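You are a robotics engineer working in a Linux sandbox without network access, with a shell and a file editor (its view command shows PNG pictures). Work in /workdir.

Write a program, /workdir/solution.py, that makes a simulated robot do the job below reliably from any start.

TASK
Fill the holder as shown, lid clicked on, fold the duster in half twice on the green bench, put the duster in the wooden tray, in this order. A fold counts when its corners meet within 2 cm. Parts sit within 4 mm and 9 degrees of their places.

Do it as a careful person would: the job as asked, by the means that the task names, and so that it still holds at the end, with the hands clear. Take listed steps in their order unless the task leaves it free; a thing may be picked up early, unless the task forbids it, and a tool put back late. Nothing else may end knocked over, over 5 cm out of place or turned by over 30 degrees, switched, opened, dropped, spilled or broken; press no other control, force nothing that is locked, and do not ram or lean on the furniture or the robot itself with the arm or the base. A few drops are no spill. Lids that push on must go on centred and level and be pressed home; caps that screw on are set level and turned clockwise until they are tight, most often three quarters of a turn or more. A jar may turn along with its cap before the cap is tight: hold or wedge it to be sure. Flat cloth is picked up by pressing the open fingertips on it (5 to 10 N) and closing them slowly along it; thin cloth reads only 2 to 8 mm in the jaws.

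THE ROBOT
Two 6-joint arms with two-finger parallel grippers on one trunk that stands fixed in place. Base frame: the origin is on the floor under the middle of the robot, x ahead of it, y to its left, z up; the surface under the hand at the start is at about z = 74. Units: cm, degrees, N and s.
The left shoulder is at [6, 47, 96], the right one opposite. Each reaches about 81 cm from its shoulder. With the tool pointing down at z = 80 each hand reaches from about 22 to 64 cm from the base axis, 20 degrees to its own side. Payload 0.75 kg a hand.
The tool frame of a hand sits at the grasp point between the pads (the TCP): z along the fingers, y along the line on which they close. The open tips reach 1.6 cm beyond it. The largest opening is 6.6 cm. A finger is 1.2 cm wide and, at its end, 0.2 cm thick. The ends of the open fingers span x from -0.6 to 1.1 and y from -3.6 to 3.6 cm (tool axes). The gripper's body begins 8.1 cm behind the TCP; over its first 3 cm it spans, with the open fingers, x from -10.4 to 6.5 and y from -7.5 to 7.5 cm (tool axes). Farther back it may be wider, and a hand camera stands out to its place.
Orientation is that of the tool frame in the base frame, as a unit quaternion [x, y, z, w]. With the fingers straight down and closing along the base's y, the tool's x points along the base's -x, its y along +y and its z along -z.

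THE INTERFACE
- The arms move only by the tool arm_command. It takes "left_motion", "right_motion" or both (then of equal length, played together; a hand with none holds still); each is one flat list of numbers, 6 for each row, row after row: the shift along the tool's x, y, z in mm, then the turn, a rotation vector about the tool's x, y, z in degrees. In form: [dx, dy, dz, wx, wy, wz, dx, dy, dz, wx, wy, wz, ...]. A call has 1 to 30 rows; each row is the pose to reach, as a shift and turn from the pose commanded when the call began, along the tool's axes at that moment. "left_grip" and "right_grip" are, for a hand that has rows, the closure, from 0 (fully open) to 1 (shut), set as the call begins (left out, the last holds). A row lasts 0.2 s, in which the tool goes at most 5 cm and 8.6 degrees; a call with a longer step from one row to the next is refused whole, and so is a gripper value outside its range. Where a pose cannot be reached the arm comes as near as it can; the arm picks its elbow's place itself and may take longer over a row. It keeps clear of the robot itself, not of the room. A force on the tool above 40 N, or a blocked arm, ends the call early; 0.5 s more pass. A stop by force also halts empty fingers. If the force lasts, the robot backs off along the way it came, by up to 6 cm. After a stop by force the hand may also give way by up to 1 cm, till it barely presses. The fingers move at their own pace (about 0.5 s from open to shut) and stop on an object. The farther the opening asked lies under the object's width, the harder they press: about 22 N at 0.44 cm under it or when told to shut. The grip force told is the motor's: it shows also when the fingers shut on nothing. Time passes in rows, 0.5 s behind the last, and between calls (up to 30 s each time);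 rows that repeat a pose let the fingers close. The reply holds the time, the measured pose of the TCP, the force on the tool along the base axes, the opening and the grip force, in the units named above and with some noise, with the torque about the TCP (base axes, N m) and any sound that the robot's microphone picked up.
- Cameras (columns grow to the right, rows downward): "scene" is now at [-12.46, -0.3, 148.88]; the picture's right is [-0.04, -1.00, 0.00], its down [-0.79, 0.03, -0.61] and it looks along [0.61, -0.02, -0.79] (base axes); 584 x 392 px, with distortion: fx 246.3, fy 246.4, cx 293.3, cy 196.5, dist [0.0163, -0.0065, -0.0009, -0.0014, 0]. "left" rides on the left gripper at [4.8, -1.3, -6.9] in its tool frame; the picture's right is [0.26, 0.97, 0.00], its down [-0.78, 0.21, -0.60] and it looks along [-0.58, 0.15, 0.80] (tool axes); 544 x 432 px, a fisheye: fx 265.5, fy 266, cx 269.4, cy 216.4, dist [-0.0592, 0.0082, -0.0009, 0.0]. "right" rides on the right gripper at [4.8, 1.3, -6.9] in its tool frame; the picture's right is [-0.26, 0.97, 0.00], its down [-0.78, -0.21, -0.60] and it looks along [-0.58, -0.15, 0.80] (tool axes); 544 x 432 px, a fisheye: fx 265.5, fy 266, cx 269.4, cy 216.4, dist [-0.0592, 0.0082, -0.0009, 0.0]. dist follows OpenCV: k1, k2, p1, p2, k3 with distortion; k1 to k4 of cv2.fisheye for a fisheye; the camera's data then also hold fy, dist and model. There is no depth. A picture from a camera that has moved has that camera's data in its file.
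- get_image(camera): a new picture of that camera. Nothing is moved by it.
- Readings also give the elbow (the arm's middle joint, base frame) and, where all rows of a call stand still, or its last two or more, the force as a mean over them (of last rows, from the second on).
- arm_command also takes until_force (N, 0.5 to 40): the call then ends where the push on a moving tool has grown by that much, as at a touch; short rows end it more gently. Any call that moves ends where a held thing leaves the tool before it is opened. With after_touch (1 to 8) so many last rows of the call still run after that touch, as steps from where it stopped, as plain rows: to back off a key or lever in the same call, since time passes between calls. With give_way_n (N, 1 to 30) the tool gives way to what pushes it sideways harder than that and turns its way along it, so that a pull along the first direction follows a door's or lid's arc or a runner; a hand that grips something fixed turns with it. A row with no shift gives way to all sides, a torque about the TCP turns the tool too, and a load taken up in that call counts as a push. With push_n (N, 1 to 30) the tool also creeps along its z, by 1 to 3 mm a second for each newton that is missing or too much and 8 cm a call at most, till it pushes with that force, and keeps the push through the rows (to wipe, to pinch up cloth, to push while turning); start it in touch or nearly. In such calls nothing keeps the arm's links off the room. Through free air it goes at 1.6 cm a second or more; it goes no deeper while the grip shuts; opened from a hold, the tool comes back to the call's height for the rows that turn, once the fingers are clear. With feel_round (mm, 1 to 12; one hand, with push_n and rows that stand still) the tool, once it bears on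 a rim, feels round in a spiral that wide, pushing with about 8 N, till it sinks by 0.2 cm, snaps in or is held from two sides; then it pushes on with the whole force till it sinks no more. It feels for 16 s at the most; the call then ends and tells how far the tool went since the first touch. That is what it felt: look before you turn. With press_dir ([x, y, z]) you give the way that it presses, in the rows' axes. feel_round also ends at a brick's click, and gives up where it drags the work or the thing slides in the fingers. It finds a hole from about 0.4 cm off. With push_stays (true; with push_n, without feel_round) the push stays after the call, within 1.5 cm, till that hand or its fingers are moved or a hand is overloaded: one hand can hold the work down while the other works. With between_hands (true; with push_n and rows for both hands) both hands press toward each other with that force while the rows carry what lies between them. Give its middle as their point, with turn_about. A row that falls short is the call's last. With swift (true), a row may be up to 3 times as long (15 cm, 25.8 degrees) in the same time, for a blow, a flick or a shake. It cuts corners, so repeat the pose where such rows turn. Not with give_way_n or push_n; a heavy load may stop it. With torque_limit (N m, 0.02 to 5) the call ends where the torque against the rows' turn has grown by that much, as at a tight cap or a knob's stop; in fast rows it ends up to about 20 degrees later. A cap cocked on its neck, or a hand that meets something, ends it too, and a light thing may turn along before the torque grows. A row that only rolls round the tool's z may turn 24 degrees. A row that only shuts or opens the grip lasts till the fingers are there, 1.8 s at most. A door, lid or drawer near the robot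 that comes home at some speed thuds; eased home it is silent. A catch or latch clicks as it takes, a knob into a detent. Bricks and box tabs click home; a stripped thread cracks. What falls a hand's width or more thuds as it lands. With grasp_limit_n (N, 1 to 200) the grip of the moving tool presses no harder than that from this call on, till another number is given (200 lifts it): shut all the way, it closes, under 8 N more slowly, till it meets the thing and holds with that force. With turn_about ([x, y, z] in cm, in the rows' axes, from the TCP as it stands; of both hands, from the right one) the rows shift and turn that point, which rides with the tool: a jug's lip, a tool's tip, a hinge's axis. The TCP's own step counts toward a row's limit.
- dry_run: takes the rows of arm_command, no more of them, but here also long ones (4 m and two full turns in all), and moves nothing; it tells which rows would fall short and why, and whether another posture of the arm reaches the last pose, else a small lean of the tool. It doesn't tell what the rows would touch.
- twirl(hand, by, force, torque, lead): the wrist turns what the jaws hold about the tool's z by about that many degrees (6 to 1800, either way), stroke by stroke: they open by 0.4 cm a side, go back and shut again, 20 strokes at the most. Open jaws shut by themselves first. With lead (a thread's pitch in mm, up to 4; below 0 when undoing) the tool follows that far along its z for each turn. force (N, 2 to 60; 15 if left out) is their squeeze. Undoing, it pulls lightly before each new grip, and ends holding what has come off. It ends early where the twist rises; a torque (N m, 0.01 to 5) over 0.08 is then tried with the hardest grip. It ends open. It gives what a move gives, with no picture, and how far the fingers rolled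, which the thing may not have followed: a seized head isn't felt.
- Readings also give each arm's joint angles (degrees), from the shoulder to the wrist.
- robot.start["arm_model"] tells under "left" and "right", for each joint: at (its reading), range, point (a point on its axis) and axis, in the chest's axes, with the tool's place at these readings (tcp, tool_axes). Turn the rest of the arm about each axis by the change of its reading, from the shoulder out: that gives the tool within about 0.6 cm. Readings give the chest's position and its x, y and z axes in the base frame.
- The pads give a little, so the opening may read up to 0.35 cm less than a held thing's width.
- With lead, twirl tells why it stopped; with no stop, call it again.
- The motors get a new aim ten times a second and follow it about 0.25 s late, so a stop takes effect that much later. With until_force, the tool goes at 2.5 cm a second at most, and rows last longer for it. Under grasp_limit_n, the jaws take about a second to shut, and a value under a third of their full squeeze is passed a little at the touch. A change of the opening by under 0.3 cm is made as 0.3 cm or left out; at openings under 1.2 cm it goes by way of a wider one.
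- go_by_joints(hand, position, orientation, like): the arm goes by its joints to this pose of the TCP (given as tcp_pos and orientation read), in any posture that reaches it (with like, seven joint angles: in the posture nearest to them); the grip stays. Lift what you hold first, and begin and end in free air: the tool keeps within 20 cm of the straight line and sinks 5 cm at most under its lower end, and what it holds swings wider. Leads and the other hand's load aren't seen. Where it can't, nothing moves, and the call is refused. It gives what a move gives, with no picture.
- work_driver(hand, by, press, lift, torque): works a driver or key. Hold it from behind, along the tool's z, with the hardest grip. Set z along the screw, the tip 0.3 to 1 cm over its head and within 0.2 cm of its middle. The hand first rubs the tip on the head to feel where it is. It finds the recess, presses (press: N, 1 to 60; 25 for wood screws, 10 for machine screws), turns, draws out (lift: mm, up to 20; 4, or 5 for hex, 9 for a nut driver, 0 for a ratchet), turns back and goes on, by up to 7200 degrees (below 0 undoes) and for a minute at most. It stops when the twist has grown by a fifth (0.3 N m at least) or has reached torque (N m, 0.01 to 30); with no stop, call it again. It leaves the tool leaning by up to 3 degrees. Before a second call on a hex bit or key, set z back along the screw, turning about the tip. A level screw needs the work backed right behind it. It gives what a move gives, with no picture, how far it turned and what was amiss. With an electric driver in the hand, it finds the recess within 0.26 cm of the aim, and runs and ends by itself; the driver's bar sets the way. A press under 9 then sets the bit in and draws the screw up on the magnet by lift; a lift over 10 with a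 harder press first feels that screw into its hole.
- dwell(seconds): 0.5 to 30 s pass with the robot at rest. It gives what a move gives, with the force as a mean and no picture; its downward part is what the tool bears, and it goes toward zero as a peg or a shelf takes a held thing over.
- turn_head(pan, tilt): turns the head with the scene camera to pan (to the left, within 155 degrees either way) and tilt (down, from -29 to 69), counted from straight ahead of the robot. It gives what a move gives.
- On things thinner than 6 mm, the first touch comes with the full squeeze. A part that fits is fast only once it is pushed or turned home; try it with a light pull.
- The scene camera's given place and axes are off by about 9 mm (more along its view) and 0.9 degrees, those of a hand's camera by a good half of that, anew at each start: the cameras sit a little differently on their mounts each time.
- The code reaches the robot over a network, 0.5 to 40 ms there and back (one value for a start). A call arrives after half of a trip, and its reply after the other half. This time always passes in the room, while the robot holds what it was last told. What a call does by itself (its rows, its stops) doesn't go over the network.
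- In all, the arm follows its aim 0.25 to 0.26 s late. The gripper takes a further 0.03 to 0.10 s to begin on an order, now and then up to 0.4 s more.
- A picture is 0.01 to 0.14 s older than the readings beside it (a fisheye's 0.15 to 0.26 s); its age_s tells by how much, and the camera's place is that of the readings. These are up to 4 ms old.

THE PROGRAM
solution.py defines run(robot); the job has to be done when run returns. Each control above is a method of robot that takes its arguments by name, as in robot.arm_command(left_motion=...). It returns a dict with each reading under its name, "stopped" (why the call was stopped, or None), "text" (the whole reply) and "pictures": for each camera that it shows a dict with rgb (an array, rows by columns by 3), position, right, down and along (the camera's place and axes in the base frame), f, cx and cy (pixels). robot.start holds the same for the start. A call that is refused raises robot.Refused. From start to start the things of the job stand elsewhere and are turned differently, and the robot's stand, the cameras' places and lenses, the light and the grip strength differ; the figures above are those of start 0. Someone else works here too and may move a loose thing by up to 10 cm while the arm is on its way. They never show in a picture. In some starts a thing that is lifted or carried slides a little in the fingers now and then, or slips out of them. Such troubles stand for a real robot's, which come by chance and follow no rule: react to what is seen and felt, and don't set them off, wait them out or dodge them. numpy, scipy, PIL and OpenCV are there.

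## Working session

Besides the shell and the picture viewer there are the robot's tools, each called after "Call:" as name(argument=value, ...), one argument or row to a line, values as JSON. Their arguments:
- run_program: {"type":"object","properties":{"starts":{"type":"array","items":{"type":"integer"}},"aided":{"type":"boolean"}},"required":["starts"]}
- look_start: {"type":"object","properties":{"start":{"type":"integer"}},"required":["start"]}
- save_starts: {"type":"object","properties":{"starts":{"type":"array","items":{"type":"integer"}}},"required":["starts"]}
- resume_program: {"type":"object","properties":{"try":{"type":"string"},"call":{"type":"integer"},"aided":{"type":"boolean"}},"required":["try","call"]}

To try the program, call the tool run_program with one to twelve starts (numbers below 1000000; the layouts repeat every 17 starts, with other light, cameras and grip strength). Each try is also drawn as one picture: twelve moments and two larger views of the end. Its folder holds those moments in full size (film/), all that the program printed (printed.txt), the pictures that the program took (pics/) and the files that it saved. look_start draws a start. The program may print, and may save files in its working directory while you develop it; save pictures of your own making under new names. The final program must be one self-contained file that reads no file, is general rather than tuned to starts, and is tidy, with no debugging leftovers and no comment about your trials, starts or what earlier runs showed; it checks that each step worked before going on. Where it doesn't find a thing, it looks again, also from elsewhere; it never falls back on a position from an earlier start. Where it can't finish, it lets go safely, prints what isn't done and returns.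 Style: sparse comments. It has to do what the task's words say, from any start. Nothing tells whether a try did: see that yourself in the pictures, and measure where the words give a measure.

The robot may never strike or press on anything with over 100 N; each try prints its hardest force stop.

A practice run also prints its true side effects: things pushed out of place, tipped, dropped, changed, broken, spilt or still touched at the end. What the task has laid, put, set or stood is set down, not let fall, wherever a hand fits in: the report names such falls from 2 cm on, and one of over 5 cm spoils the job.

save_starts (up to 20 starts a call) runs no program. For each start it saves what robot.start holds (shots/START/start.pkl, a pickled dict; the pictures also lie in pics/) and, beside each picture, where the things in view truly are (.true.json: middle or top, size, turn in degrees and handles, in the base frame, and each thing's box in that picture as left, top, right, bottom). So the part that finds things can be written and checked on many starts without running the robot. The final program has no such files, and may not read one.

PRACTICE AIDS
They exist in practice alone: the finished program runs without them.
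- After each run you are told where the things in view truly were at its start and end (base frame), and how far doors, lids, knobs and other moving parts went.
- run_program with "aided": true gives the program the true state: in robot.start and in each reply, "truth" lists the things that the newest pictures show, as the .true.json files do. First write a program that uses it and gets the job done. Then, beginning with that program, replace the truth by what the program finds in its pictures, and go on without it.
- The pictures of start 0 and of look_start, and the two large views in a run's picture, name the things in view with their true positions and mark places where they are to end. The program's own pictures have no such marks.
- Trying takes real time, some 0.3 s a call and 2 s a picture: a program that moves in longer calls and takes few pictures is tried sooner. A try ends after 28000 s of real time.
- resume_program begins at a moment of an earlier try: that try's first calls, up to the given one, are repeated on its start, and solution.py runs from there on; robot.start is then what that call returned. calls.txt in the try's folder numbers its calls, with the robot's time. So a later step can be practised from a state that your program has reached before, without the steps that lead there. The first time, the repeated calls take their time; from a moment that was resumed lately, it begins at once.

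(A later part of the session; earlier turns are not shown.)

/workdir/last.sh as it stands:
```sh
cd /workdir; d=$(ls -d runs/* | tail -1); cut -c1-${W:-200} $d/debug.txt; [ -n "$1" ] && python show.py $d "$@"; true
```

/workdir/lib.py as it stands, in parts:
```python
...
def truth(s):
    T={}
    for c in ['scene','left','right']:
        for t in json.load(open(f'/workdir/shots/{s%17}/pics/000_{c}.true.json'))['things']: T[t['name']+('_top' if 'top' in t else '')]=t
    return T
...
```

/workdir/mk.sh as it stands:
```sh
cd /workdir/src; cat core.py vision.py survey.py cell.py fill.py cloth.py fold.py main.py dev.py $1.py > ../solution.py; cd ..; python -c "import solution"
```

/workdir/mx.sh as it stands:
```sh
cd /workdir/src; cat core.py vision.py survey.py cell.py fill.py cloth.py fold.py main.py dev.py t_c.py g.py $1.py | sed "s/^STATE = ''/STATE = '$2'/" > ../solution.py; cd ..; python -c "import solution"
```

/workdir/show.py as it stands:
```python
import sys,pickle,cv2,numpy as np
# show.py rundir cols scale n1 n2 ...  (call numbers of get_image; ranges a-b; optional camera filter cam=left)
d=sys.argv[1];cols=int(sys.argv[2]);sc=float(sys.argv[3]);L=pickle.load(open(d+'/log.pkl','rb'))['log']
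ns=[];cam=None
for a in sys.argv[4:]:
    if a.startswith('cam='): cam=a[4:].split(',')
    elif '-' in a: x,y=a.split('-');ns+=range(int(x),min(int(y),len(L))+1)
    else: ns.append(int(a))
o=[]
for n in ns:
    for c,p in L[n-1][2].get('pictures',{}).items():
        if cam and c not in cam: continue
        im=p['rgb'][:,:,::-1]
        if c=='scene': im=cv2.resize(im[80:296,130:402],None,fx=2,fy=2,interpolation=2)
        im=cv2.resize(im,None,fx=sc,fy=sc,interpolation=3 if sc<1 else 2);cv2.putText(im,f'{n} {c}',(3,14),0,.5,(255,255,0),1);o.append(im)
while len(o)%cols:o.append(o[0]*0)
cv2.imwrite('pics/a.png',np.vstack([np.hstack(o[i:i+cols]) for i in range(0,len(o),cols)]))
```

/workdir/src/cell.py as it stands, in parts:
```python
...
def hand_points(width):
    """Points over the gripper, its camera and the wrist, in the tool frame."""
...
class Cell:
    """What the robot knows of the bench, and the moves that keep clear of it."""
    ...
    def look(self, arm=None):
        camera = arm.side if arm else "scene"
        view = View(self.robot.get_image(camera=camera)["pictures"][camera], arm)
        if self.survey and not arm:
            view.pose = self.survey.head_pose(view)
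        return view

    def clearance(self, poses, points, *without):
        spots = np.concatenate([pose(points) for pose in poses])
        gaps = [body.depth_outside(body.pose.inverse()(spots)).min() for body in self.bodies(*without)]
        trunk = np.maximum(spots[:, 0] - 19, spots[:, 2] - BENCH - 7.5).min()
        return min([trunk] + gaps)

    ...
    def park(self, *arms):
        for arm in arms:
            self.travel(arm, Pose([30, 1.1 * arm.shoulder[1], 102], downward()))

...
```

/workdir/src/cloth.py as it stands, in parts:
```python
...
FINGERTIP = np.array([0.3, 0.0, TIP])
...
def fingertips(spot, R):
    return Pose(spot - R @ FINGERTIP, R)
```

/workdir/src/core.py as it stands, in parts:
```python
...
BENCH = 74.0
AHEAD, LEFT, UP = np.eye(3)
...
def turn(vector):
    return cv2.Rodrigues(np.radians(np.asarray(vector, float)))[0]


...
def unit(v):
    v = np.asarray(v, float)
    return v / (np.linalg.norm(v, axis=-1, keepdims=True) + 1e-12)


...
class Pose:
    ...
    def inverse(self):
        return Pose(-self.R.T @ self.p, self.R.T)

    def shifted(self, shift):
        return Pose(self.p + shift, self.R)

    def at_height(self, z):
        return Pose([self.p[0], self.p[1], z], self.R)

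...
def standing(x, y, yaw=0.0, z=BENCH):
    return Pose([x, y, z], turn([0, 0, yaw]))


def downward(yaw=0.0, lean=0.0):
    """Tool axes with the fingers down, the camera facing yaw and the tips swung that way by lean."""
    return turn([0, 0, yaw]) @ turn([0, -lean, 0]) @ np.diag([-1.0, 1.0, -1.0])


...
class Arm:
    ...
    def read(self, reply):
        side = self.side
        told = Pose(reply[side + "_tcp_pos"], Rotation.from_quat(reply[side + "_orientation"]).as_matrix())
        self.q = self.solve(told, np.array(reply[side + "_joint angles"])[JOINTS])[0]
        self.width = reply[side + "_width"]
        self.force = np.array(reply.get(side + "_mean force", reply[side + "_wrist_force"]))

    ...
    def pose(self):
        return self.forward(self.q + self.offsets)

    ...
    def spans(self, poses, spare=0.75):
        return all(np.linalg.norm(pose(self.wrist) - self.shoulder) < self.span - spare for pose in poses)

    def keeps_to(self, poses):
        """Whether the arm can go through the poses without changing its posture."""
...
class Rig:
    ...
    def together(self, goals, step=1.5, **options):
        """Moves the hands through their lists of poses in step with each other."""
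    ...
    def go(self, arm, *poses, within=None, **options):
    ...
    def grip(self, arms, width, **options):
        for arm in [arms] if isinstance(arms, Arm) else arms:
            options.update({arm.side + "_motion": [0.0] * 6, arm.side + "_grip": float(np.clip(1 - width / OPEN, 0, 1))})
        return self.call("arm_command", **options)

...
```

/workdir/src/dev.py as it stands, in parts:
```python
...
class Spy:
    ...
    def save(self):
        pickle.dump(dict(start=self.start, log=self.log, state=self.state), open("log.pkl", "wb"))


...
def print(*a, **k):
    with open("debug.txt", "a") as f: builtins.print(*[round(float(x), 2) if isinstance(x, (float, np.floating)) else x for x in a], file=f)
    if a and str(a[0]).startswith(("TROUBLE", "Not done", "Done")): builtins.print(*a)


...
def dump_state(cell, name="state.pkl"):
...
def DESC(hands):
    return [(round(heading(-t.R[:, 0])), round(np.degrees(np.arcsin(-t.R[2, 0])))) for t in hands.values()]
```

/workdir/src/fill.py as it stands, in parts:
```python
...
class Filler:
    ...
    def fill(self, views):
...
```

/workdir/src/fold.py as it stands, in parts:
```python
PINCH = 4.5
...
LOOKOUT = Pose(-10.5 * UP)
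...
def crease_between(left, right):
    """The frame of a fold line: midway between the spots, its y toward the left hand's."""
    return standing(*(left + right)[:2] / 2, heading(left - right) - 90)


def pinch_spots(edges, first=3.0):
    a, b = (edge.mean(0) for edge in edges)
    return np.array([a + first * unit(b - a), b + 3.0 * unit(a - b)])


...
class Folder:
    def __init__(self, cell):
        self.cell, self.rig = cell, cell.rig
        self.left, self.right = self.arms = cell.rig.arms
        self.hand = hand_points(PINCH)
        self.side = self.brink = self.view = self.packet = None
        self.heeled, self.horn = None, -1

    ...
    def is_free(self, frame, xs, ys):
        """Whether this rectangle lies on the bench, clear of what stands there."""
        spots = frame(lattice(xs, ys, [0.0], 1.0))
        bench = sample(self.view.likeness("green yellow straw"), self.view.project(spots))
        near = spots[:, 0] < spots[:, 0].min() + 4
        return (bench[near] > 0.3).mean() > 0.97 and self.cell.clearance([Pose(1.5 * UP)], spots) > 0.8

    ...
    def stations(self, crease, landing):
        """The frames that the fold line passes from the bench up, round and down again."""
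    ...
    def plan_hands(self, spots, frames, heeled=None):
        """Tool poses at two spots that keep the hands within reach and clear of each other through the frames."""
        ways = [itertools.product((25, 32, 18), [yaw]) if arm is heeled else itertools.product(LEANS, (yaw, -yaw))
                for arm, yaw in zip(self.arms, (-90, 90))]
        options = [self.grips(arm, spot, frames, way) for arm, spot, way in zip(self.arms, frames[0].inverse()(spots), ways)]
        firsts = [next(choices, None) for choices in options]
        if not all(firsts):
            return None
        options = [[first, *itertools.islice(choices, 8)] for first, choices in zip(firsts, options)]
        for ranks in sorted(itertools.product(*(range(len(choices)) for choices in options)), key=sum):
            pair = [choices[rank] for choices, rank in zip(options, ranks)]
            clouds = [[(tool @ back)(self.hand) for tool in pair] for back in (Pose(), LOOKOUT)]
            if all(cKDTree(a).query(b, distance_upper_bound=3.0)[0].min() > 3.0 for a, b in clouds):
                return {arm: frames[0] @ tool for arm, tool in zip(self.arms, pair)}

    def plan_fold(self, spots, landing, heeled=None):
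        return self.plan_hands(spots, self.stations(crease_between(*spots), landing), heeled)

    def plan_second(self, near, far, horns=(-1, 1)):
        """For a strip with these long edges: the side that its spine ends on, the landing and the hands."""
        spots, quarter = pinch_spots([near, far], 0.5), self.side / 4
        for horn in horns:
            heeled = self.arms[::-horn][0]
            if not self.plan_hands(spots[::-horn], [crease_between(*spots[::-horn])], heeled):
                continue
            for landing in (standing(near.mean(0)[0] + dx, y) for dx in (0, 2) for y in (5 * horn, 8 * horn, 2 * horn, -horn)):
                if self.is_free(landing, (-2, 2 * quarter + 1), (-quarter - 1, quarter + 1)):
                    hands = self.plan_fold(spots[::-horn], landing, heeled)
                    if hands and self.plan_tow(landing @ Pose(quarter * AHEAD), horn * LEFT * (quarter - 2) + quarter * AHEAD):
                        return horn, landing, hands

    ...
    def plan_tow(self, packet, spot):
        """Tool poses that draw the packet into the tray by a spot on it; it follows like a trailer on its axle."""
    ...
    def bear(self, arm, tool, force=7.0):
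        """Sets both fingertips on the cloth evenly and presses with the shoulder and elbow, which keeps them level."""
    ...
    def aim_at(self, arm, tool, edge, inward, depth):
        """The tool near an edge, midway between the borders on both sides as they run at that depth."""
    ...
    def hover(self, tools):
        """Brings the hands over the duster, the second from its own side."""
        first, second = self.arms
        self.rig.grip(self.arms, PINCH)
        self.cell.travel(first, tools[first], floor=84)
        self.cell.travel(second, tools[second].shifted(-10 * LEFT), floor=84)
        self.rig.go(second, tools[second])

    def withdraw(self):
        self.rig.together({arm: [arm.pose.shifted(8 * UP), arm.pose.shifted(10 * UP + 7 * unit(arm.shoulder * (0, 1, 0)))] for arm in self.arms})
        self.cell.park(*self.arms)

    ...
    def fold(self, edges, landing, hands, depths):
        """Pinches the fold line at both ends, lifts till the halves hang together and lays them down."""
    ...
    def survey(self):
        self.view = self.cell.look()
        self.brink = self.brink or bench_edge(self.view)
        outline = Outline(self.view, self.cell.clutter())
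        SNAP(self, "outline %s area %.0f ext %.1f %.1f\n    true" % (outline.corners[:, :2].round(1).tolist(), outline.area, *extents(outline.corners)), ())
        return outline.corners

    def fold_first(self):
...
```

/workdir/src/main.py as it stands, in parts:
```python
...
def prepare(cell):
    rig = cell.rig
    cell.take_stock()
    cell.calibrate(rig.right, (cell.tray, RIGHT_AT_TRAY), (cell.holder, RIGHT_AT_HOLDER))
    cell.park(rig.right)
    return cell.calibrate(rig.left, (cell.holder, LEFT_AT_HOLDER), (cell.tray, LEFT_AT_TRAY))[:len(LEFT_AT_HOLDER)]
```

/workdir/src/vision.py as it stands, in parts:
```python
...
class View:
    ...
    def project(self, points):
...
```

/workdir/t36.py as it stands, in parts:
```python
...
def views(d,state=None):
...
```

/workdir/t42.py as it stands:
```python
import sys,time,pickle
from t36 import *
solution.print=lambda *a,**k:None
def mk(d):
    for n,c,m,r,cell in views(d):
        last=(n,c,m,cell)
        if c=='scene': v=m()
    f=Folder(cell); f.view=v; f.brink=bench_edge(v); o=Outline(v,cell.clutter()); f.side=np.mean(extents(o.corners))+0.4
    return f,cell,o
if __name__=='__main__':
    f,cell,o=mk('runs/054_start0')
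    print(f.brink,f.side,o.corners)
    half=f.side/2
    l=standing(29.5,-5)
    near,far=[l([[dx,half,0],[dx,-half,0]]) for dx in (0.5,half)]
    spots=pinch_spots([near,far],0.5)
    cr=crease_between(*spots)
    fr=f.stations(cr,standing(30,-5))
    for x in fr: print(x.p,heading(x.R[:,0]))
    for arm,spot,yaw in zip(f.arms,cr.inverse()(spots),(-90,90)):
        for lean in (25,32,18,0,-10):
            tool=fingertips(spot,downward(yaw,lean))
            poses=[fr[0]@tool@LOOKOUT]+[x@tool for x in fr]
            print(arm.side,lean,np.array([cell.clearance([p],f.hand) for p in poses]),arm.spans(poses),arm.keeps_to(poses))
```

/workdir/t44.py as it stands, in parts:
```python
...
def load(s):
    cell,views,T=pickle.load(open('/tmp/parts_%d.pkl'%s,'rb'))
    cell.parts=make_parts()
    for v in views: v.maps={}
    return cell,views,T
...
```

View /workdir/pics/a.png

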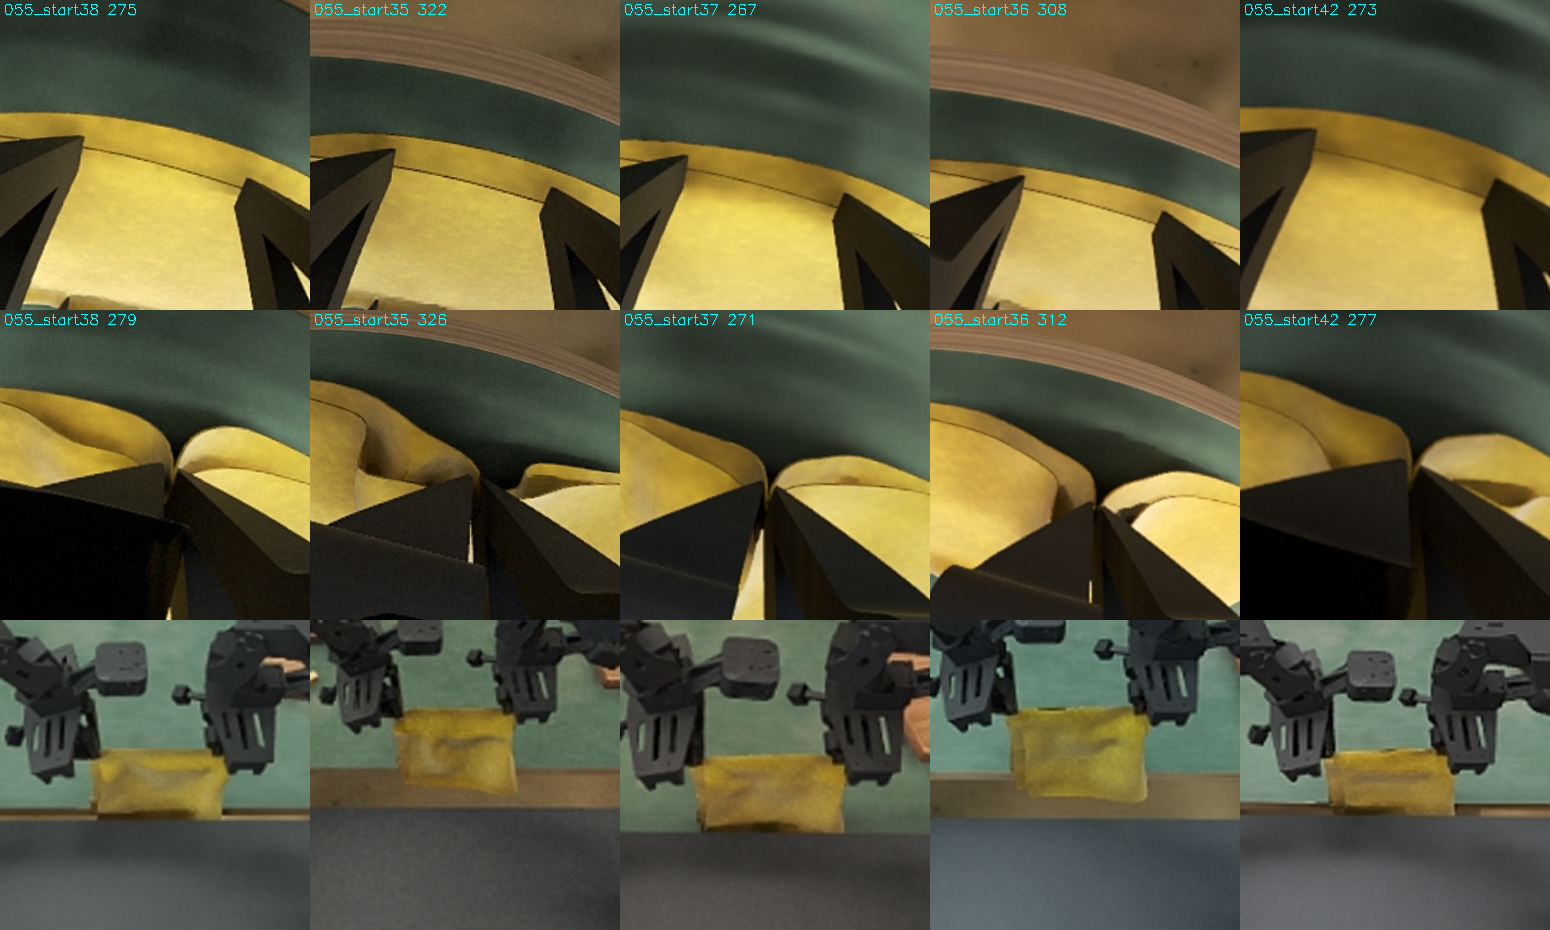

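```bash
cd /workdir && for s in 35 36 37 38 42; do cp runs/055_start$s/f1.pkl states/s$s.pkl; done; cp runs/054_start12/f1.pkl states/s12.pkl
cat >> src/g.py <<'E'


def H(f, tag, cams=('scene',)):
    spy = f.cell.robot
    for c in cams: spy.get_image(camera=c)
    d = spy.truth['duster']; C = np.array(d['own_corners']); D = np.linalg.norm(C[:, None] - C, axis=2); Q = C - C[3]
    print(spy.n, tag, 'c3', C[3], 'x', Q[:3, 0], 'y', Q[:3, 1], 'z', Q[:3, 2], 'all %.1f' % D.max(), 'w', f.left.width, f.right.width, 'top %.1f' % (d['top_z'] - 74))


def regrip(f, arm, goal, wide=4.5, rise=2.0):
    rig = f.rig
    rig.grip(arm, wide)
    rig.go(arm, arm.pose.shifted(rise * UP), goal.shifted(rise * UP), goal, step=1.0, within=0.15)
    f.cell.look(arm)
    rig.grip(arm, 0, grasp_limit_n=30)


def second(lab, far_inset=2.3, near_in=1.5, lift=0.3, far_down=0, low=0.3):
    global INSET
    f = Folder(lab.cell); f.side = 34.3; rig = f.rig; L, R = f.arms
    corners = f.survey()
    f.horn, landing, hands = f.plan_second(corners[:2], corners[2:]); f.heeled = L
    INSET = far_inset
    spots = [hands[arm](FINGERTIP) for arm in f.arms]
    f.hover({arm: hands[arm] @ LOOKOUT for arm in f.arms})
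    inwards = [unit(spots[1] - spots[0]), unit(spots[0] - spots[1])]
    tools = {arm: f.aim_at(arm, hands[arm], *row) for arm, *row in zip(f.arms, [corners[:2], corners[2:]], inwards, (2.0, 6.5))}
    rig.together({arm: [tool @ Pose(-2.5 * UP)] for arm, tool in tools.items()})
    for arm in f.arms: f.bear(arm, tools[arm])
    rig.grip(f.arms, 0, grasp_limit_n=30)
    H(f, 'pinched', ('left', 'right'))
    rig.together({arm: [tool.shifted(lift * UP)] for arm, tool in tools.items()})
    if near_in:
        tools[L] = tools[L].shifted(near_in * inwards[0] + low * UP)
        regrip(f, L, tools[L])
        tools[R] = tools[R].shifted(lift * UP)
    if far_down:
        tools[R] = tools[R].shifted(-far_down * UP)
        regrip(f, R, tools[R], 3.5, 0.3)
    H(f, 'regripped', ('left', 'right'))
    crease = crease_between(*(tool(FINGERTIP) for tool in tools.values()))
    hands = {arm: crease.inverse() @ tool.at_height(tool.p[2] - min(t(FINGERTIP)[2] for t in tools.values()) + BENCH) for arm, tool in tools.items()}
    frames = f.stations(crease, landing)
    carry = lambda frames: rig.together({arm: [frame @ hands[arm] for frame in frames] for arm in f.arms})
    carry([crease.shifted((3 + lift) * UP)]); H(f, 'up', ('left', 'right'))
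    carry(frames[1:-5]); H(f, 'hanging')
    carry(frames[-5:]); H(f, 'laid')
    rig.grip(f.arms, 3.3); f.withdraw(); H(f, 'released')
    return f
E
cat > src/e28.py <<'E'

def exp(lab, L, R, rig):
    second(lab, 2.3, 1.5)
E
sh mx.sh e28 s42
```

```text
(no output)
```

Call:
resume_program(
  try="055_start42",
  call=253,
  aided=true,
)

```text
start 42: the program ran to its end; ended at 610 s after 44 calls; force stops 0; side effects: none; picture: runs/060_start42/film.png
truly, at the start (base frame, cm): polish tin middle [40.7, 20.7, 76.1], turned -104.0 degrees; lemon oil bottle middle [41.3, 39.5, 78.7], turned -97.0 degrees; round wax brush middle [49.6, 29.5, 79.6], turned 103.0 degrees; pale filler stick middle [37.8, 32.3, 77.1], turned 117.0 degrees; dark filler stick middle [56.9, 46.0, 77.1], turned -82.0 degrees; red lid middle [29.5, 40.2, 74.6], turned 76.0 degrees; duster middle [47.6, -4.9, 74.0], its own corners [[30.5, 13.4, 74.1], [29.7, -20.9, 74.1], [63.8, -22.4, 74.1], [64.6, 11.9, 74.1]], 100% lying open; green bench top [65.0, -3.0, 74.0], turned -90.0 degrees; wooden tray top [55.9, -43.3, 74.5], turned -63.0 degrees
truly, at the end (base frame, cm): polish tin middle [55.0, 38.7, 77.1], turned -60.0 degrees; lemon oil bottle middle [55.1, 31.9, 79.7], turned -87.0 degrees; round wax brush middle [55.1, 26.4, 80.6], turned 154.0 degrees; pale filler stick middle [53.0, 21.6, 78.1], turned -179.0 degrees; dark filler stick middle [57.2, 21.6, 78.1], turned 0.0 degrees; duster middle [32.8, -8.6, 74.6], its own corners [[28.4, 5.1, 74.1], [27.5, 3.3, 74.1], [20.3, -10.9, 71.8], [22.9, -14.6, 70.1]], 35% lying open; wooden tray top [55.9, -43.3, 74.5], turned -63.0 degrees; wooden tray middle [55.9, -43.3, 75.5], turned -63.0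 degrees
```

```bash
cd /workdir; sh last.sh 5 0.55 12-60 | tail -n +3 | grep -v "bear\|ends"
```

```text
  band [0.39 0.04] [1.11 1.36]
22 pinched c3 [29.3 10.  74.1] x [-0.2 -1.2 -1.5] y [  0.7 -30.  -30.2] z [0.1 0.1 0. ] all 30.9 w 0.28 0.21 top 3.8
30 regripped c3 [31.  11.5 74.1] x [-1.8 -2.5 -2.1] y [ -1.  -31.8 -32.9] z [0.  0.1 0. ] all 33.0 w 0.16 0.18 top 3.4
33 up c3 [30.9 11.  74.1] x [-2.1 -2.5 -2. ] y [ -1.1 -30.8 -32.1] z [0.  0.1 0. ] all 32.2 w 0.16 0.18 top 4.8
36 hanging c3 [ 26.5 -13.2  74.1] x [-3.7 -5.2 -6.3] y [16.6 14.7  0.3] z [ 2.6  2.3 -3.7] all 17.7 w 0.16 0.18 top 20.0
   #37 {'left hand out of reach, approached as far as the arm can': 'row 21 (row 21: the arm would meet the other arm; short by 1.0 cm and 0.0 degrees)'} 
38 laid c3 [ 23.1 -14.5  69.9] x [ 5.3  4.3 -2.7] y [19.5 17.8  3.7] z [4.2 4.2 1.8] all 20.6 w 0.16 0.21 top 6.4
   #40 {'left hand out of reach, approached as far as the arm can': 'row 1 (row 1: the arm would meet the other arm; short by 2.4 cm and 1.0 degrees)'} 
   #41 {'left hand out of reach, approached as far as the arm can': 'row 1 (row 1: the arm would meet the other arm; short by 3.6 cm and 1.0 degrees)'} 
44 released c3 [ 22.9 -14.6  70.1] x [ 5.5  4.6 -2.6] y [19.7 17.9  3.7] z [4.  4.  1.7] all 20.8 w 3.27 3.29 top 3.5
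```

View /workdir/pics/a.png

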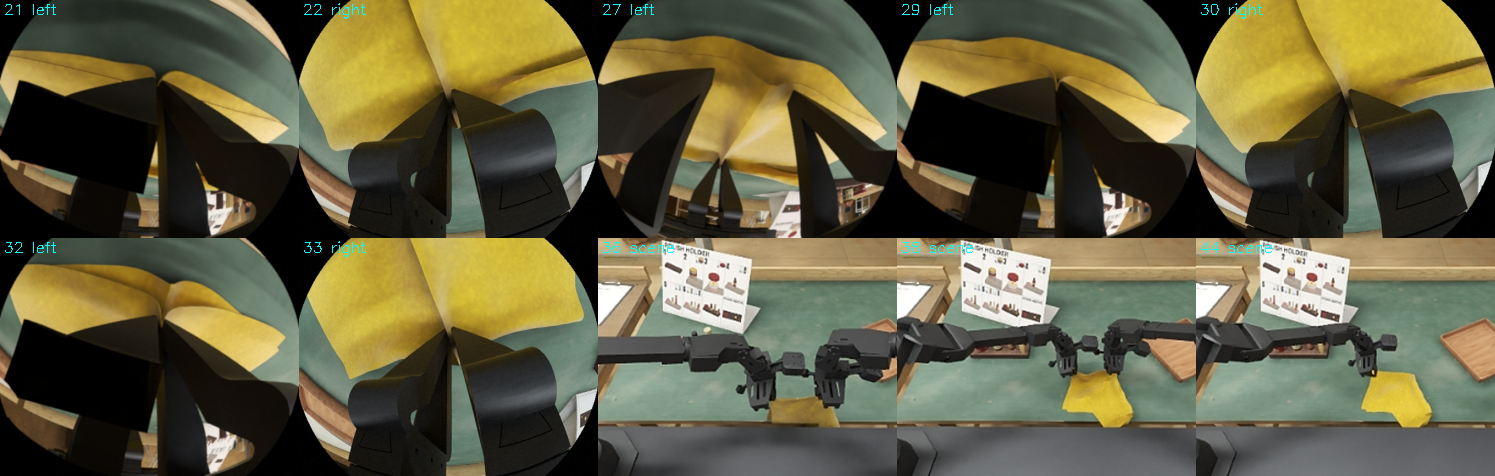

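```bash
cd /workdir && sed -i 's/second(lab, 2.3, 1.5)/second(lab, 0.9, 0)/' src/e28.py && sh mx.sh e28 s42
```

```text
(no output)
```

Call:
resume_program(
  try="055_start42",
  call=253,
  aided=true,
)

```text
start 42: the program ran to its end; ended at 604 s after 33 calls; force stops 0; side effects: none; picture: runs/061_start42/film.png
truly, at the start (base frame, cm): polish tin middle [40.7, 20.7, 76.1], turned -104.0 degrees; lemon oil bottle middle [41.3, 39.5, 78.7], turned -97.0 degrees; round wax brush middle [49.6, 29.5, 79.6], turned 103.0 degrees; pale filler stick middle [37.8, 32.3, 77.1], turned 117.0 degrees; dark filler stick middle [56.9, 46.0, 77.1], turned -82.0 degrees; red lid middle [29.5, 40.2, 74.6], turned 76.0 degrees; duster middle [47.6, -4.9, 74.0], its own corners [[30.5, 13.4, 74.1], [29.7, -20.9, 74.1], [63.8, -22.4, 74.1], [64.6, 11.9, 74.1]], 100% lying open; green bench top [65.0, -3.0, 74.0], turned -90.0 degrees; wooden tray top [55.9, -43.3, 74.5], turned -63.0 degrees
truly, at the end (base frame, cm): polish tin middle [55.0, 38.7, 77.1], turned -60.0 degrees; lemon oil bottle middle [55.1, 31.9, 79.7], turned -87.0 degrees; round wax brush middle [55.1, 26.4, 80.6], turned 154.0 degrees; pale filler stick middle [53.0, 21.6, 78.1], turned -179.0 degrees; dark filler stick middle [57.2, 21.6, 78.1], turned 0.0 degrees; red lid middle [55.0, 38.7, 78.8], turned 127.0 degrees; duster middle [36.9, -5.8, 75.4], its own corners [[31.5, 1.6, 74.1], [27.8, 2.1, 74.1], [27.1, 2.1, 74.1], [32.2, -2.0, 75.4]], 27% lying open; green bench top [65.0, -3.0, 74.0], turned -90.0 degrees; wooden tray top [55.9, -43.3, 74.5], turned -63.0 degrees; wooden tray middle [55.9, -43.3, 75.5], turned -63.0 degrees
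```

```bash
cd /workdir; sh last.sh 5 0.55 12-60 | tail -n +3 | grep -v "bear\|ends"
```

```text
  band [0.4  0.06] [1.1  1.35]
17 pinched c3 [28.8  9.4 74.1] x [-0.1 -1.1 -1. ] y [  1.2 -28.8 -29.3] z [0.  0.1 0. ] all 30.5 w 0.37 0.85 top 3.2
20 regripped c3 [28.8  9.4 74.1] x [-0.1 -1.1 -1. ] y [  1.2 -28.6 -29.1] z [0.  0.1 0. ] all 30.3 w 0.37 0.62 top 2.5
23 up c3 [28.7  8.7 74.1] x [-0.2 -0.7 -0.3] y [  1.3 -27.4 -28.3] z [0.  0.1 0. ] all 29.6 w 0.35 0.21 top 5.1
26 hanging c3 [21.4  2.  79.5] x [ 1.2 -2.5 -2.7] y [0.5 0.1 0.4] z [-2.2 -2.  -2.8] all 3.9 w 0.32 0.21 top 20.1
28 laid c3 [32.1 -2.  75.4] x [-0.6 -4.4 -5.1] y [3.6 4.  3.9] z [-1.3 -1.2 -1.3] all 6.6 w 0.32 0.21 top 5.7
33 released c3 [32.2 -2.  75.4] x [-0.7 -4.4 -5.1] y [3.6 4.1 4.1] z [-1.3 -1.3 -1.3] all 6.7 w 3.33 3.29 top 4.0
```

View /workdir/pics/a.png

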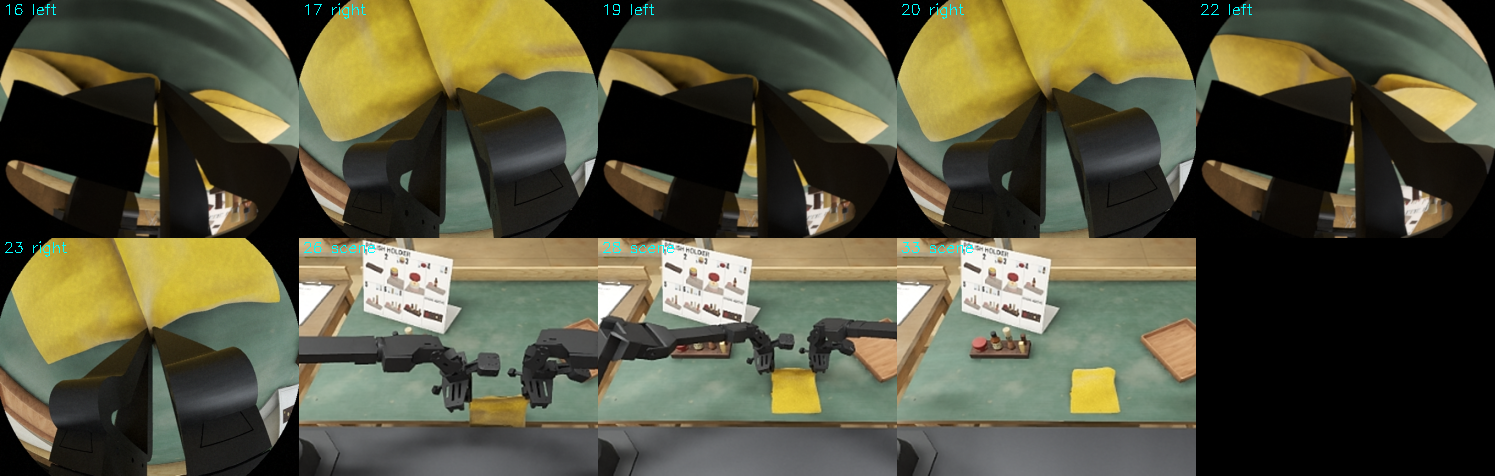

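```bash
cd /workdir && sh mk.sh t_all && cat > t46.py <<'E'
from t42 import *
for d in sys.argv[1:]:
    S=pickle.load(open(d+'/f1.pkl','rb'))
    f,cell,o=mk(d); f.side=34.3
    c=o.corners; print(d,f.brink,c[:,:2].round(1).tolist(),[ (p.name,p.pose.p.round(0)) for p in cell.parts if p.pose and p.pose.p[2]<74.9])
    spots=pinch_spots([c[:2],c[2:]],0.5); cr=crease_between(*spots)
    for arm,spot,yaw in zip(f.arms,cr.inverse()(spots),(-90,90)):
        for lean in ((25,32,18) if arm is f.left else (0,10,-10)):
            tool=fingertips(spot,downward(yaw,lean))
            fr=f.stations(cr,standing(c[:2,0].mean(),-5))
            poses=[fr[0]@tool@LOOKOUT]+[x@tool for x in fr]
            print(' ',arm.side,lean,np.array([cell.clearance([p],f.hand) for p in poses]).round(1),[int(arm.spans([p])) for p in poses],arm.keeps_to(poses))
    q=34.3/4
    for y in (-5,-8,-2,1):
        l=standing(c[:2,0].mean(),y); print(' ',y,f.is_free(l,(-2,2*q+1),(-q-1,q+1)),bool(f.plan_fold(spots,l,f.left)),bool(f.plan_tow(l@Pose(q*AHEAD),-LEFT*(q-2)+q*AHEAD)))
E
python t46.py runs/055_start34 runs/055_start41 runs/055_start44
```

```text
runs/055_start34 23.5 [[29.2, 17.2], [28.5, -17.0], [46.0, -17.5], [46.8, 15.8]] [('dark stick', array([31., 26., 75.])), ('pale stick', array([43., 43., 74.]))]
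  left 25 [ 4.   1.1  3.4 10.2 10.2 10.2 10.2 10.2  2.4  3.8  7.6 10.1 12.3] [1, 1, 1, 1, 1, 1, 1, 1, 1, 1, 1, 1, 1] True
  left 32 [ 2.8  0.6  2.2 10.2 10.2 10.2 10.2 10.2  2.4  3.8  7.5 10.1 11.3] [1, 1, 1, 1, 1, 1, 1, 1, 1, 1, 1, 1, 1] True
  left 18 [ 5.1  1.8  4.4 10.3 10.3 10.3 10.3 10.3  2.5  3.8  7.6 10.1 13.3] [1, 1, 1, 1, 1, 1, 1, 1, 1, 1, 1, 1, 1] True
  right 0 [14.  12.4 12.4 17.4 13.9 10.5 10.5 10.5  2.7  4.1  7.6  9.2  8.8] [0, 1, 1, 1, 1, 1, 1, 1, 1, 1, 1, 1, 1] True
  right 10 [17.  14.9 15.  18.6 14.3 10.5 10.4 10.4  2.6  4.   7.6  9.2  8.3] [0, 0, 0, 0, 1, 1, 1, 1, 1, 1, 1, 1, 1] False
  right -10 [11.7  9.8 10.2 16.5 13.5 10.5 10.4 10.4  2.6  3.9  7.6  9.2  9. ] [1, 1, 1, 1, 1, 1, 1, 1, 1, 1, 1, 1, 1] True
  -5 True False True
  -8 True False True
  -2 True False True
  1 True False True
runs/055_start41 23.75 [[28.5, 12.2], [28.8, -22.0], [45.2, -22.8], [46.5, 11.2]] []
  left 25 [ 3.8  0.9  3.4 10.2 10.2 10.2 10.2 10.2  2.4  3.9  7.6  9.9  5.9] [1, 1, 1, 1, 1, 1, 1, 1, 1, 1, 1, 1, 1] True
  left 32 [ 2.7  0.4  2.2 10.2 10.2 10.2 10.2 10.2  2.4  3.9  7.5  9.9  5. ] [1, 1, 1, 1, 1, 1, 1, 1, 1, 1, 1, 1, 1] True
  left 18 [ 4.9  1.5  4.4 10.3 10.3 10.3 10.3 10.3  2.5  3.9  7.6  9.9  6.9] [1, 1, 1, 1, 1, 1, 1, 1, 1, 1, 1, 1, 1] True
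  right 0 [14.  11.2 12.2 16.9 13.7 10.5 10.5 10.5  2.7  4.2  7.6  9.9 15.1] [1, 1, 1, 1, 1, 1, 1, 1, 1, 1, 1, 1, 1] True
  right 10 [14.7 10.3 12.5 18.  14.1 10.5 10.4 10.4  2.6  4.   7.6  9.9 15.1] [1, 1, 1, 1, 1, 1, 1, 1, 1, 1, 1, 1, 1] True
  right -10 [11.7  9.8  9.9 16.  13.2 10.4 10.4 10.4  2.6  3.9  7.6  9.9 13.4] [1, 1, 1, 1, 1, 1, 1, 1, 1, 1, 1, 1, 1] True
  -5 True False True
  -8 True False True
  -2 True False True
  1 True False True
runs/055_start44 23.5 [[29.5, 13.2], [28.0, -21.2], [45.5, -22.5], [46.5, 11.2]] []
  left 25 [ 3.8  0.9  3.4 10.2 10.2 10.2 10.2 10.2  2.4  3.8  7.5 10.   6. ] [1, 1, 1, 1, 1, 1, 1, 1, 1, 1, 1, 1, 1] True
  left 32 [ 2.7  0.4  2.2 10.2 10.2 10.2 10.2 10.2  2.4  3.8  7.5  9.8  5. ] [1, 1, 1, 1, 1, 1, 1, 1, 1, 1, 1, 1, 1] True
  left 18 [ 4.8  1.6  4.4 10.3 10.3 10.3 10.3 10.3  2.5  3.8  7.5 10.   7. ] [1, 1, 1, 1, 1, 1, 1, 1, 1, 1, 1, 1, 1] True
  right 0 [14.  11.  12.2 16.8 13.5 10.5 10.5 10.5  2.7  4.1  7.5 10.  15.2] [1, 1, 1, 1, 1, 1, 1, 1, 1, 1, 1, 1, 1] True
  right 10 [14.9 10.3 12.5 17.9 14.  10.5 10.4 10.4  2.6  4.   7.5 10.  15.2] [1, 1, 1, 1, 1, 1, 1, 1, 1, 1, 1, 1, 1] True
  right -10 [11.7  9.8  9.9 16.  13.1 10.4 10.4 10.4  2.6  3.9  7.5 10.  13.6] [1, 1, 1, 1, 1, 1, 1, 1, 1, 1, 1, 1, 1] True
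  -5 True False True
  -8 True False True
  -2 True False True
  1 True False True
```

```bash
cd /workdir && cat > t47.py <<'E'
from t36 import *
o=[]
for d,ns in (('runs/056_start12',(4,20)),('runs/058_start38',(4,))):
  for n,c,mk,r,cell in views(d):
    if n in ns:
        v=mk(); im=v.lens['rgb'][:,:,::-1].copy()
        for (x,z),col in (((19.5,79),(0,0,255)),((18.5,81.1),(0,255,0)),((17,84.4),(255,0,0)),((20.8,76),(0,255,255))):
            for u in v.project(np.array([[x,y,z] for y in np.arange(-40,40,2.)])): cv2.circle(im,tuple(int(a) for a in u),1,col,-1)
        o.append(im)
cv2.imwrite('pics/a.png',np.hstack(o))
E
python t47.py
```

```text
(no output)
```

View /workdir/pics/a.png

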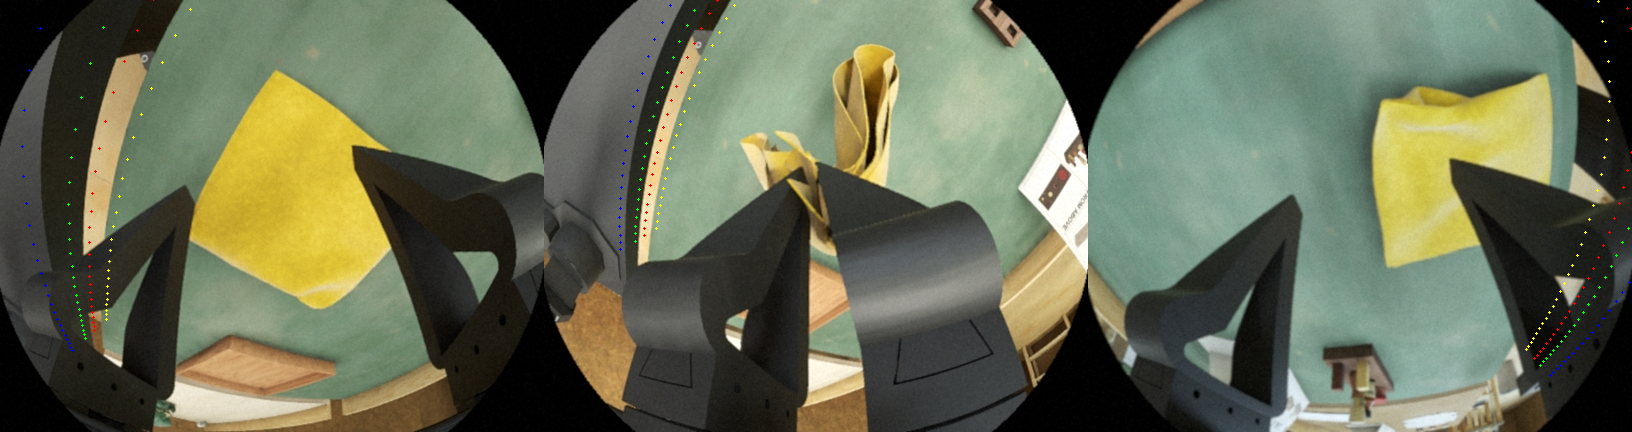

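```bash
cd /workdir && python - <<'E'
p='src/cell.py'; s=open(p).read()
s=s.replace("np.maximum(spots[:, 0] - 19, spots[:, 2] - BENCH - 7.5)","np.maximum(spots[:, 0] - 18, spots[:, 2] - 83.5)")
open(p,'w').write(s)
p='src/fold.py'; s=open(p).read()
s=s.replace("""            if tool(body)[:, 2].min() > 1.3 and arm.spans(poses) and \\
                    all(self.cell.clearance([pose], self.hand, *without) > 1.3 for pose in poses) and arm.keeps_to(poses):
""","""            hands = [self.hand] * 2 + [self.fist] * (len(poses) - 3) + [self.hand]
            if tool(body)[:, 2].min() > 1.3 and arm.spans(poses) and \\
                    all(self.cell.clearance([pose], hand, *without) > 1.3 for pose, hand in zip(poses, hands)) and arm.keeps_to(poses):
""")
s=s.replace("        self.hand = hand_points(PINCH)\n","        self.hand, self.fist = hand_points(PINCH), hand_points(0.5)\n")
s=s.replace("itertools.product((25, 32, 18), [yaw])","itertools.product((15, 20, 25, 32), [yaw])")
s=s.replace("""def pinch_spots(edges, first=3.0):
    a, b = (edge.mean(0) for edge in edges)
    return np.array([a + first * unit(b - a), b + 3.0 * unit(a - b)])""","""def pinch_spots(edges, first=3.0, second=3.0):
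    a, b = (edge.mean(0) for edge in edges)
    return np.array([a + first * unit(b - a), b + second * unit(a - b)])""")
s=s.replace("pinch_spots([near, far], 0.5)","pinch_spots([near, far], 0.5, 1.6)")
open(p,'w').write(s)
E
cat > src/t_b1.py <<'E'


def run(robot):
    global INSET
    spy = Spy(robot); t0 = time.time()
    try:
        cell = Cell(spy)
        views = prepare(cell)
        cell.park(cell.rig.left)
        dump_state(cell, 'filled.pkl'); print('time', time.time() - t0)
        f = Folder(cell)
        f.fold_first(); dump_state(cell, 'f1.pkl')
        rig = f.rig; L, R = f.arms
        corners = f.survey()
        f.horn, landing, hands = f.plan_second(corners[:2], corners[2:]); f.heeled = L
        INSET = 1.1
        print('plan', DESC(hands), f.brink)
        spots = [hands[arm](FINGERTIP) for arm in f.arms]
        f.hover({arm: hands[arm] @ LOOKOUT for arm in f.arms})
        inwards = [unit(spots[1] - spots[0]), unit(spots[0] - spots[1])]
        tools = {arm: f.aim_at(arm, hands[arm], *row) for arm, *row in zip(f.arms, [corners[:2], corners[2:]], inwards, (2.0, 6.5))}
        rig.together({arm: [tool @ Pose(-2.5 * UP)] for arm, tool in tools.items()})
        for arm in f.arms: f.bear(arm, tools[arm])
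        cell.look(L); cell.look(R)
        rig.grip(f.arms, 0, grasp_limit_n=30)
        H(f, 'pinched', ('left', 'right'))
        crease = crease_between(*(tool(FINGERTIP) for tool in tools.values()))
        hands = {arm: crease.inverse() @ tool for arm, tool in tools.items()}
        frames = f.stations(crease, landing)
        carry = lambda frames: rig.together({arm: [frame @ hands[arm] for frame in frames] for arm in f.arms})
        carry([crease.shifted(3 * UP)]); cell.look(L); cell.look(R)
        carry(frames[1:-5]); H(f, 'hanging', ('left', 'right', 'scene'))
        y, X = landing.p[1], landing.p[0] + 13
        at = lambda x, z, tilt=0: Pose([x, y, BENCH + z], turn([0, tilt, 0]))
        if f.brink > 23:
            carry(frames[-5:]); H(f, 'edge4')
            carry([at(X + 1, 1.5)]); H(f, 'edge1.5')
            carry([at(X - 2, 10), at(X - 8, 19), at(21.5, 19)]); H(f, 'hanging')
        ramp = [at(21.5 + (X - 21.5) * t, 16 - 12 * t ** 1.8) for t in np.linspace(0, 1, 5)]
        if f.brink > 26: ramp = [at(31 + (X + 1 - 31) * t, 16 - 12 * t ** 1.8) for t in np.linspace(0, 1, 5)]; carry([at(31, 19)])
        elif f.brink > 23: ramp = [at(26 + (X + 1 - 26) * t, 16 - 12 * t ** 1.8) for t in np.linspace(0, 1, 5)]; carry([at(26, 19)])
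        carry(ramp); H(f, 'ramp4')
        carry([ramp[-1].shifted((1, 0, -2.5))]); H(f, 'ramp1.5')
        rig.grip(f.arms, 3.3); f.withdraw(); H(f, 'released')
        dump_state(cell, 'f2.pkl')
    except Trouble as e:
        print("TROUBLE", e)
    finally:
        print('time', time.time() - t0)
        spy.save()
E
cat > mb.sh <<'E'
cd /workdir/src; cat core.py vision.py survey.py cell.py fill.py cloth.py fold.py main.py dev.py g.py $1.py > ../solution.py; cd ..; python -c "import solution"
E
sed -i "s/    print(spy.n, tag, 'c3', C\[3\], 'x', Q\[:3, 0\], 'y', Q\[:3, 1\], 'z', Q\[:3, 2\], 'all %.1f' % D.max(), 'w', f.left.width, f.right.width, 'top %.1f' % (d\['top_z'\] - 74))/    S = lambda v: ' '.join('%.1f' % a for a in v); print(spy.n, tag, 'c3', S(C[3]), 'x', S(Q[:3, 0]), 'y', S(Q[:3, 1]), *(('z', S(Q[:3, 2])) if np.abs(Q[:, 2]).max() > 0.4 else ()), 'all %.1f' % D.max(), *(('w', f.left.width, f.right.width) if tag[:3] in 'pin han' else ()))/" src/g.py
sh mb.sh t_b1; python t30.py 0 7 13 3 1
```

```text
0 [55. 31.] shift [0. 0.] land [29.5 -2.5] [(-90, 0), (90, 0)] | horn -1 [30. -5.] [(0, 32), (0, 10)] tow [(90, 0)] -15 2s
7 [55. 21.] shift [0. 0.] land [29.5 -5.5] [(-96, 10), (84, 0)] | horn -1 [30. -5.] [(0, 20), (0, 0)] tow [(90, 0)] -83 3s
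13 [55. 41.] shift [0. 0.] land [28.  -2.5] [(-93, 0), (87, 0)] | horn -1 [28.5 -5. ] [(0, 20), (0, 0)] tow [(90, 0)] 12 9s
3 [50. 36.] shift [0. 0.] land [29.5 -4. ] [(-84, 0), (96, 0)] | horn -1 [30. -5.] [(0, 20), (0, 0)] tow [(90, 0)] -75 2s
1 [60. 26.] shift [0. 0.] land [32.5 -5.5] [(91, -10), (91, 0)] | horn -1 [33. -5.] [(0, 32), (0, 10)] tow [(90, 0)] 2 2s
```

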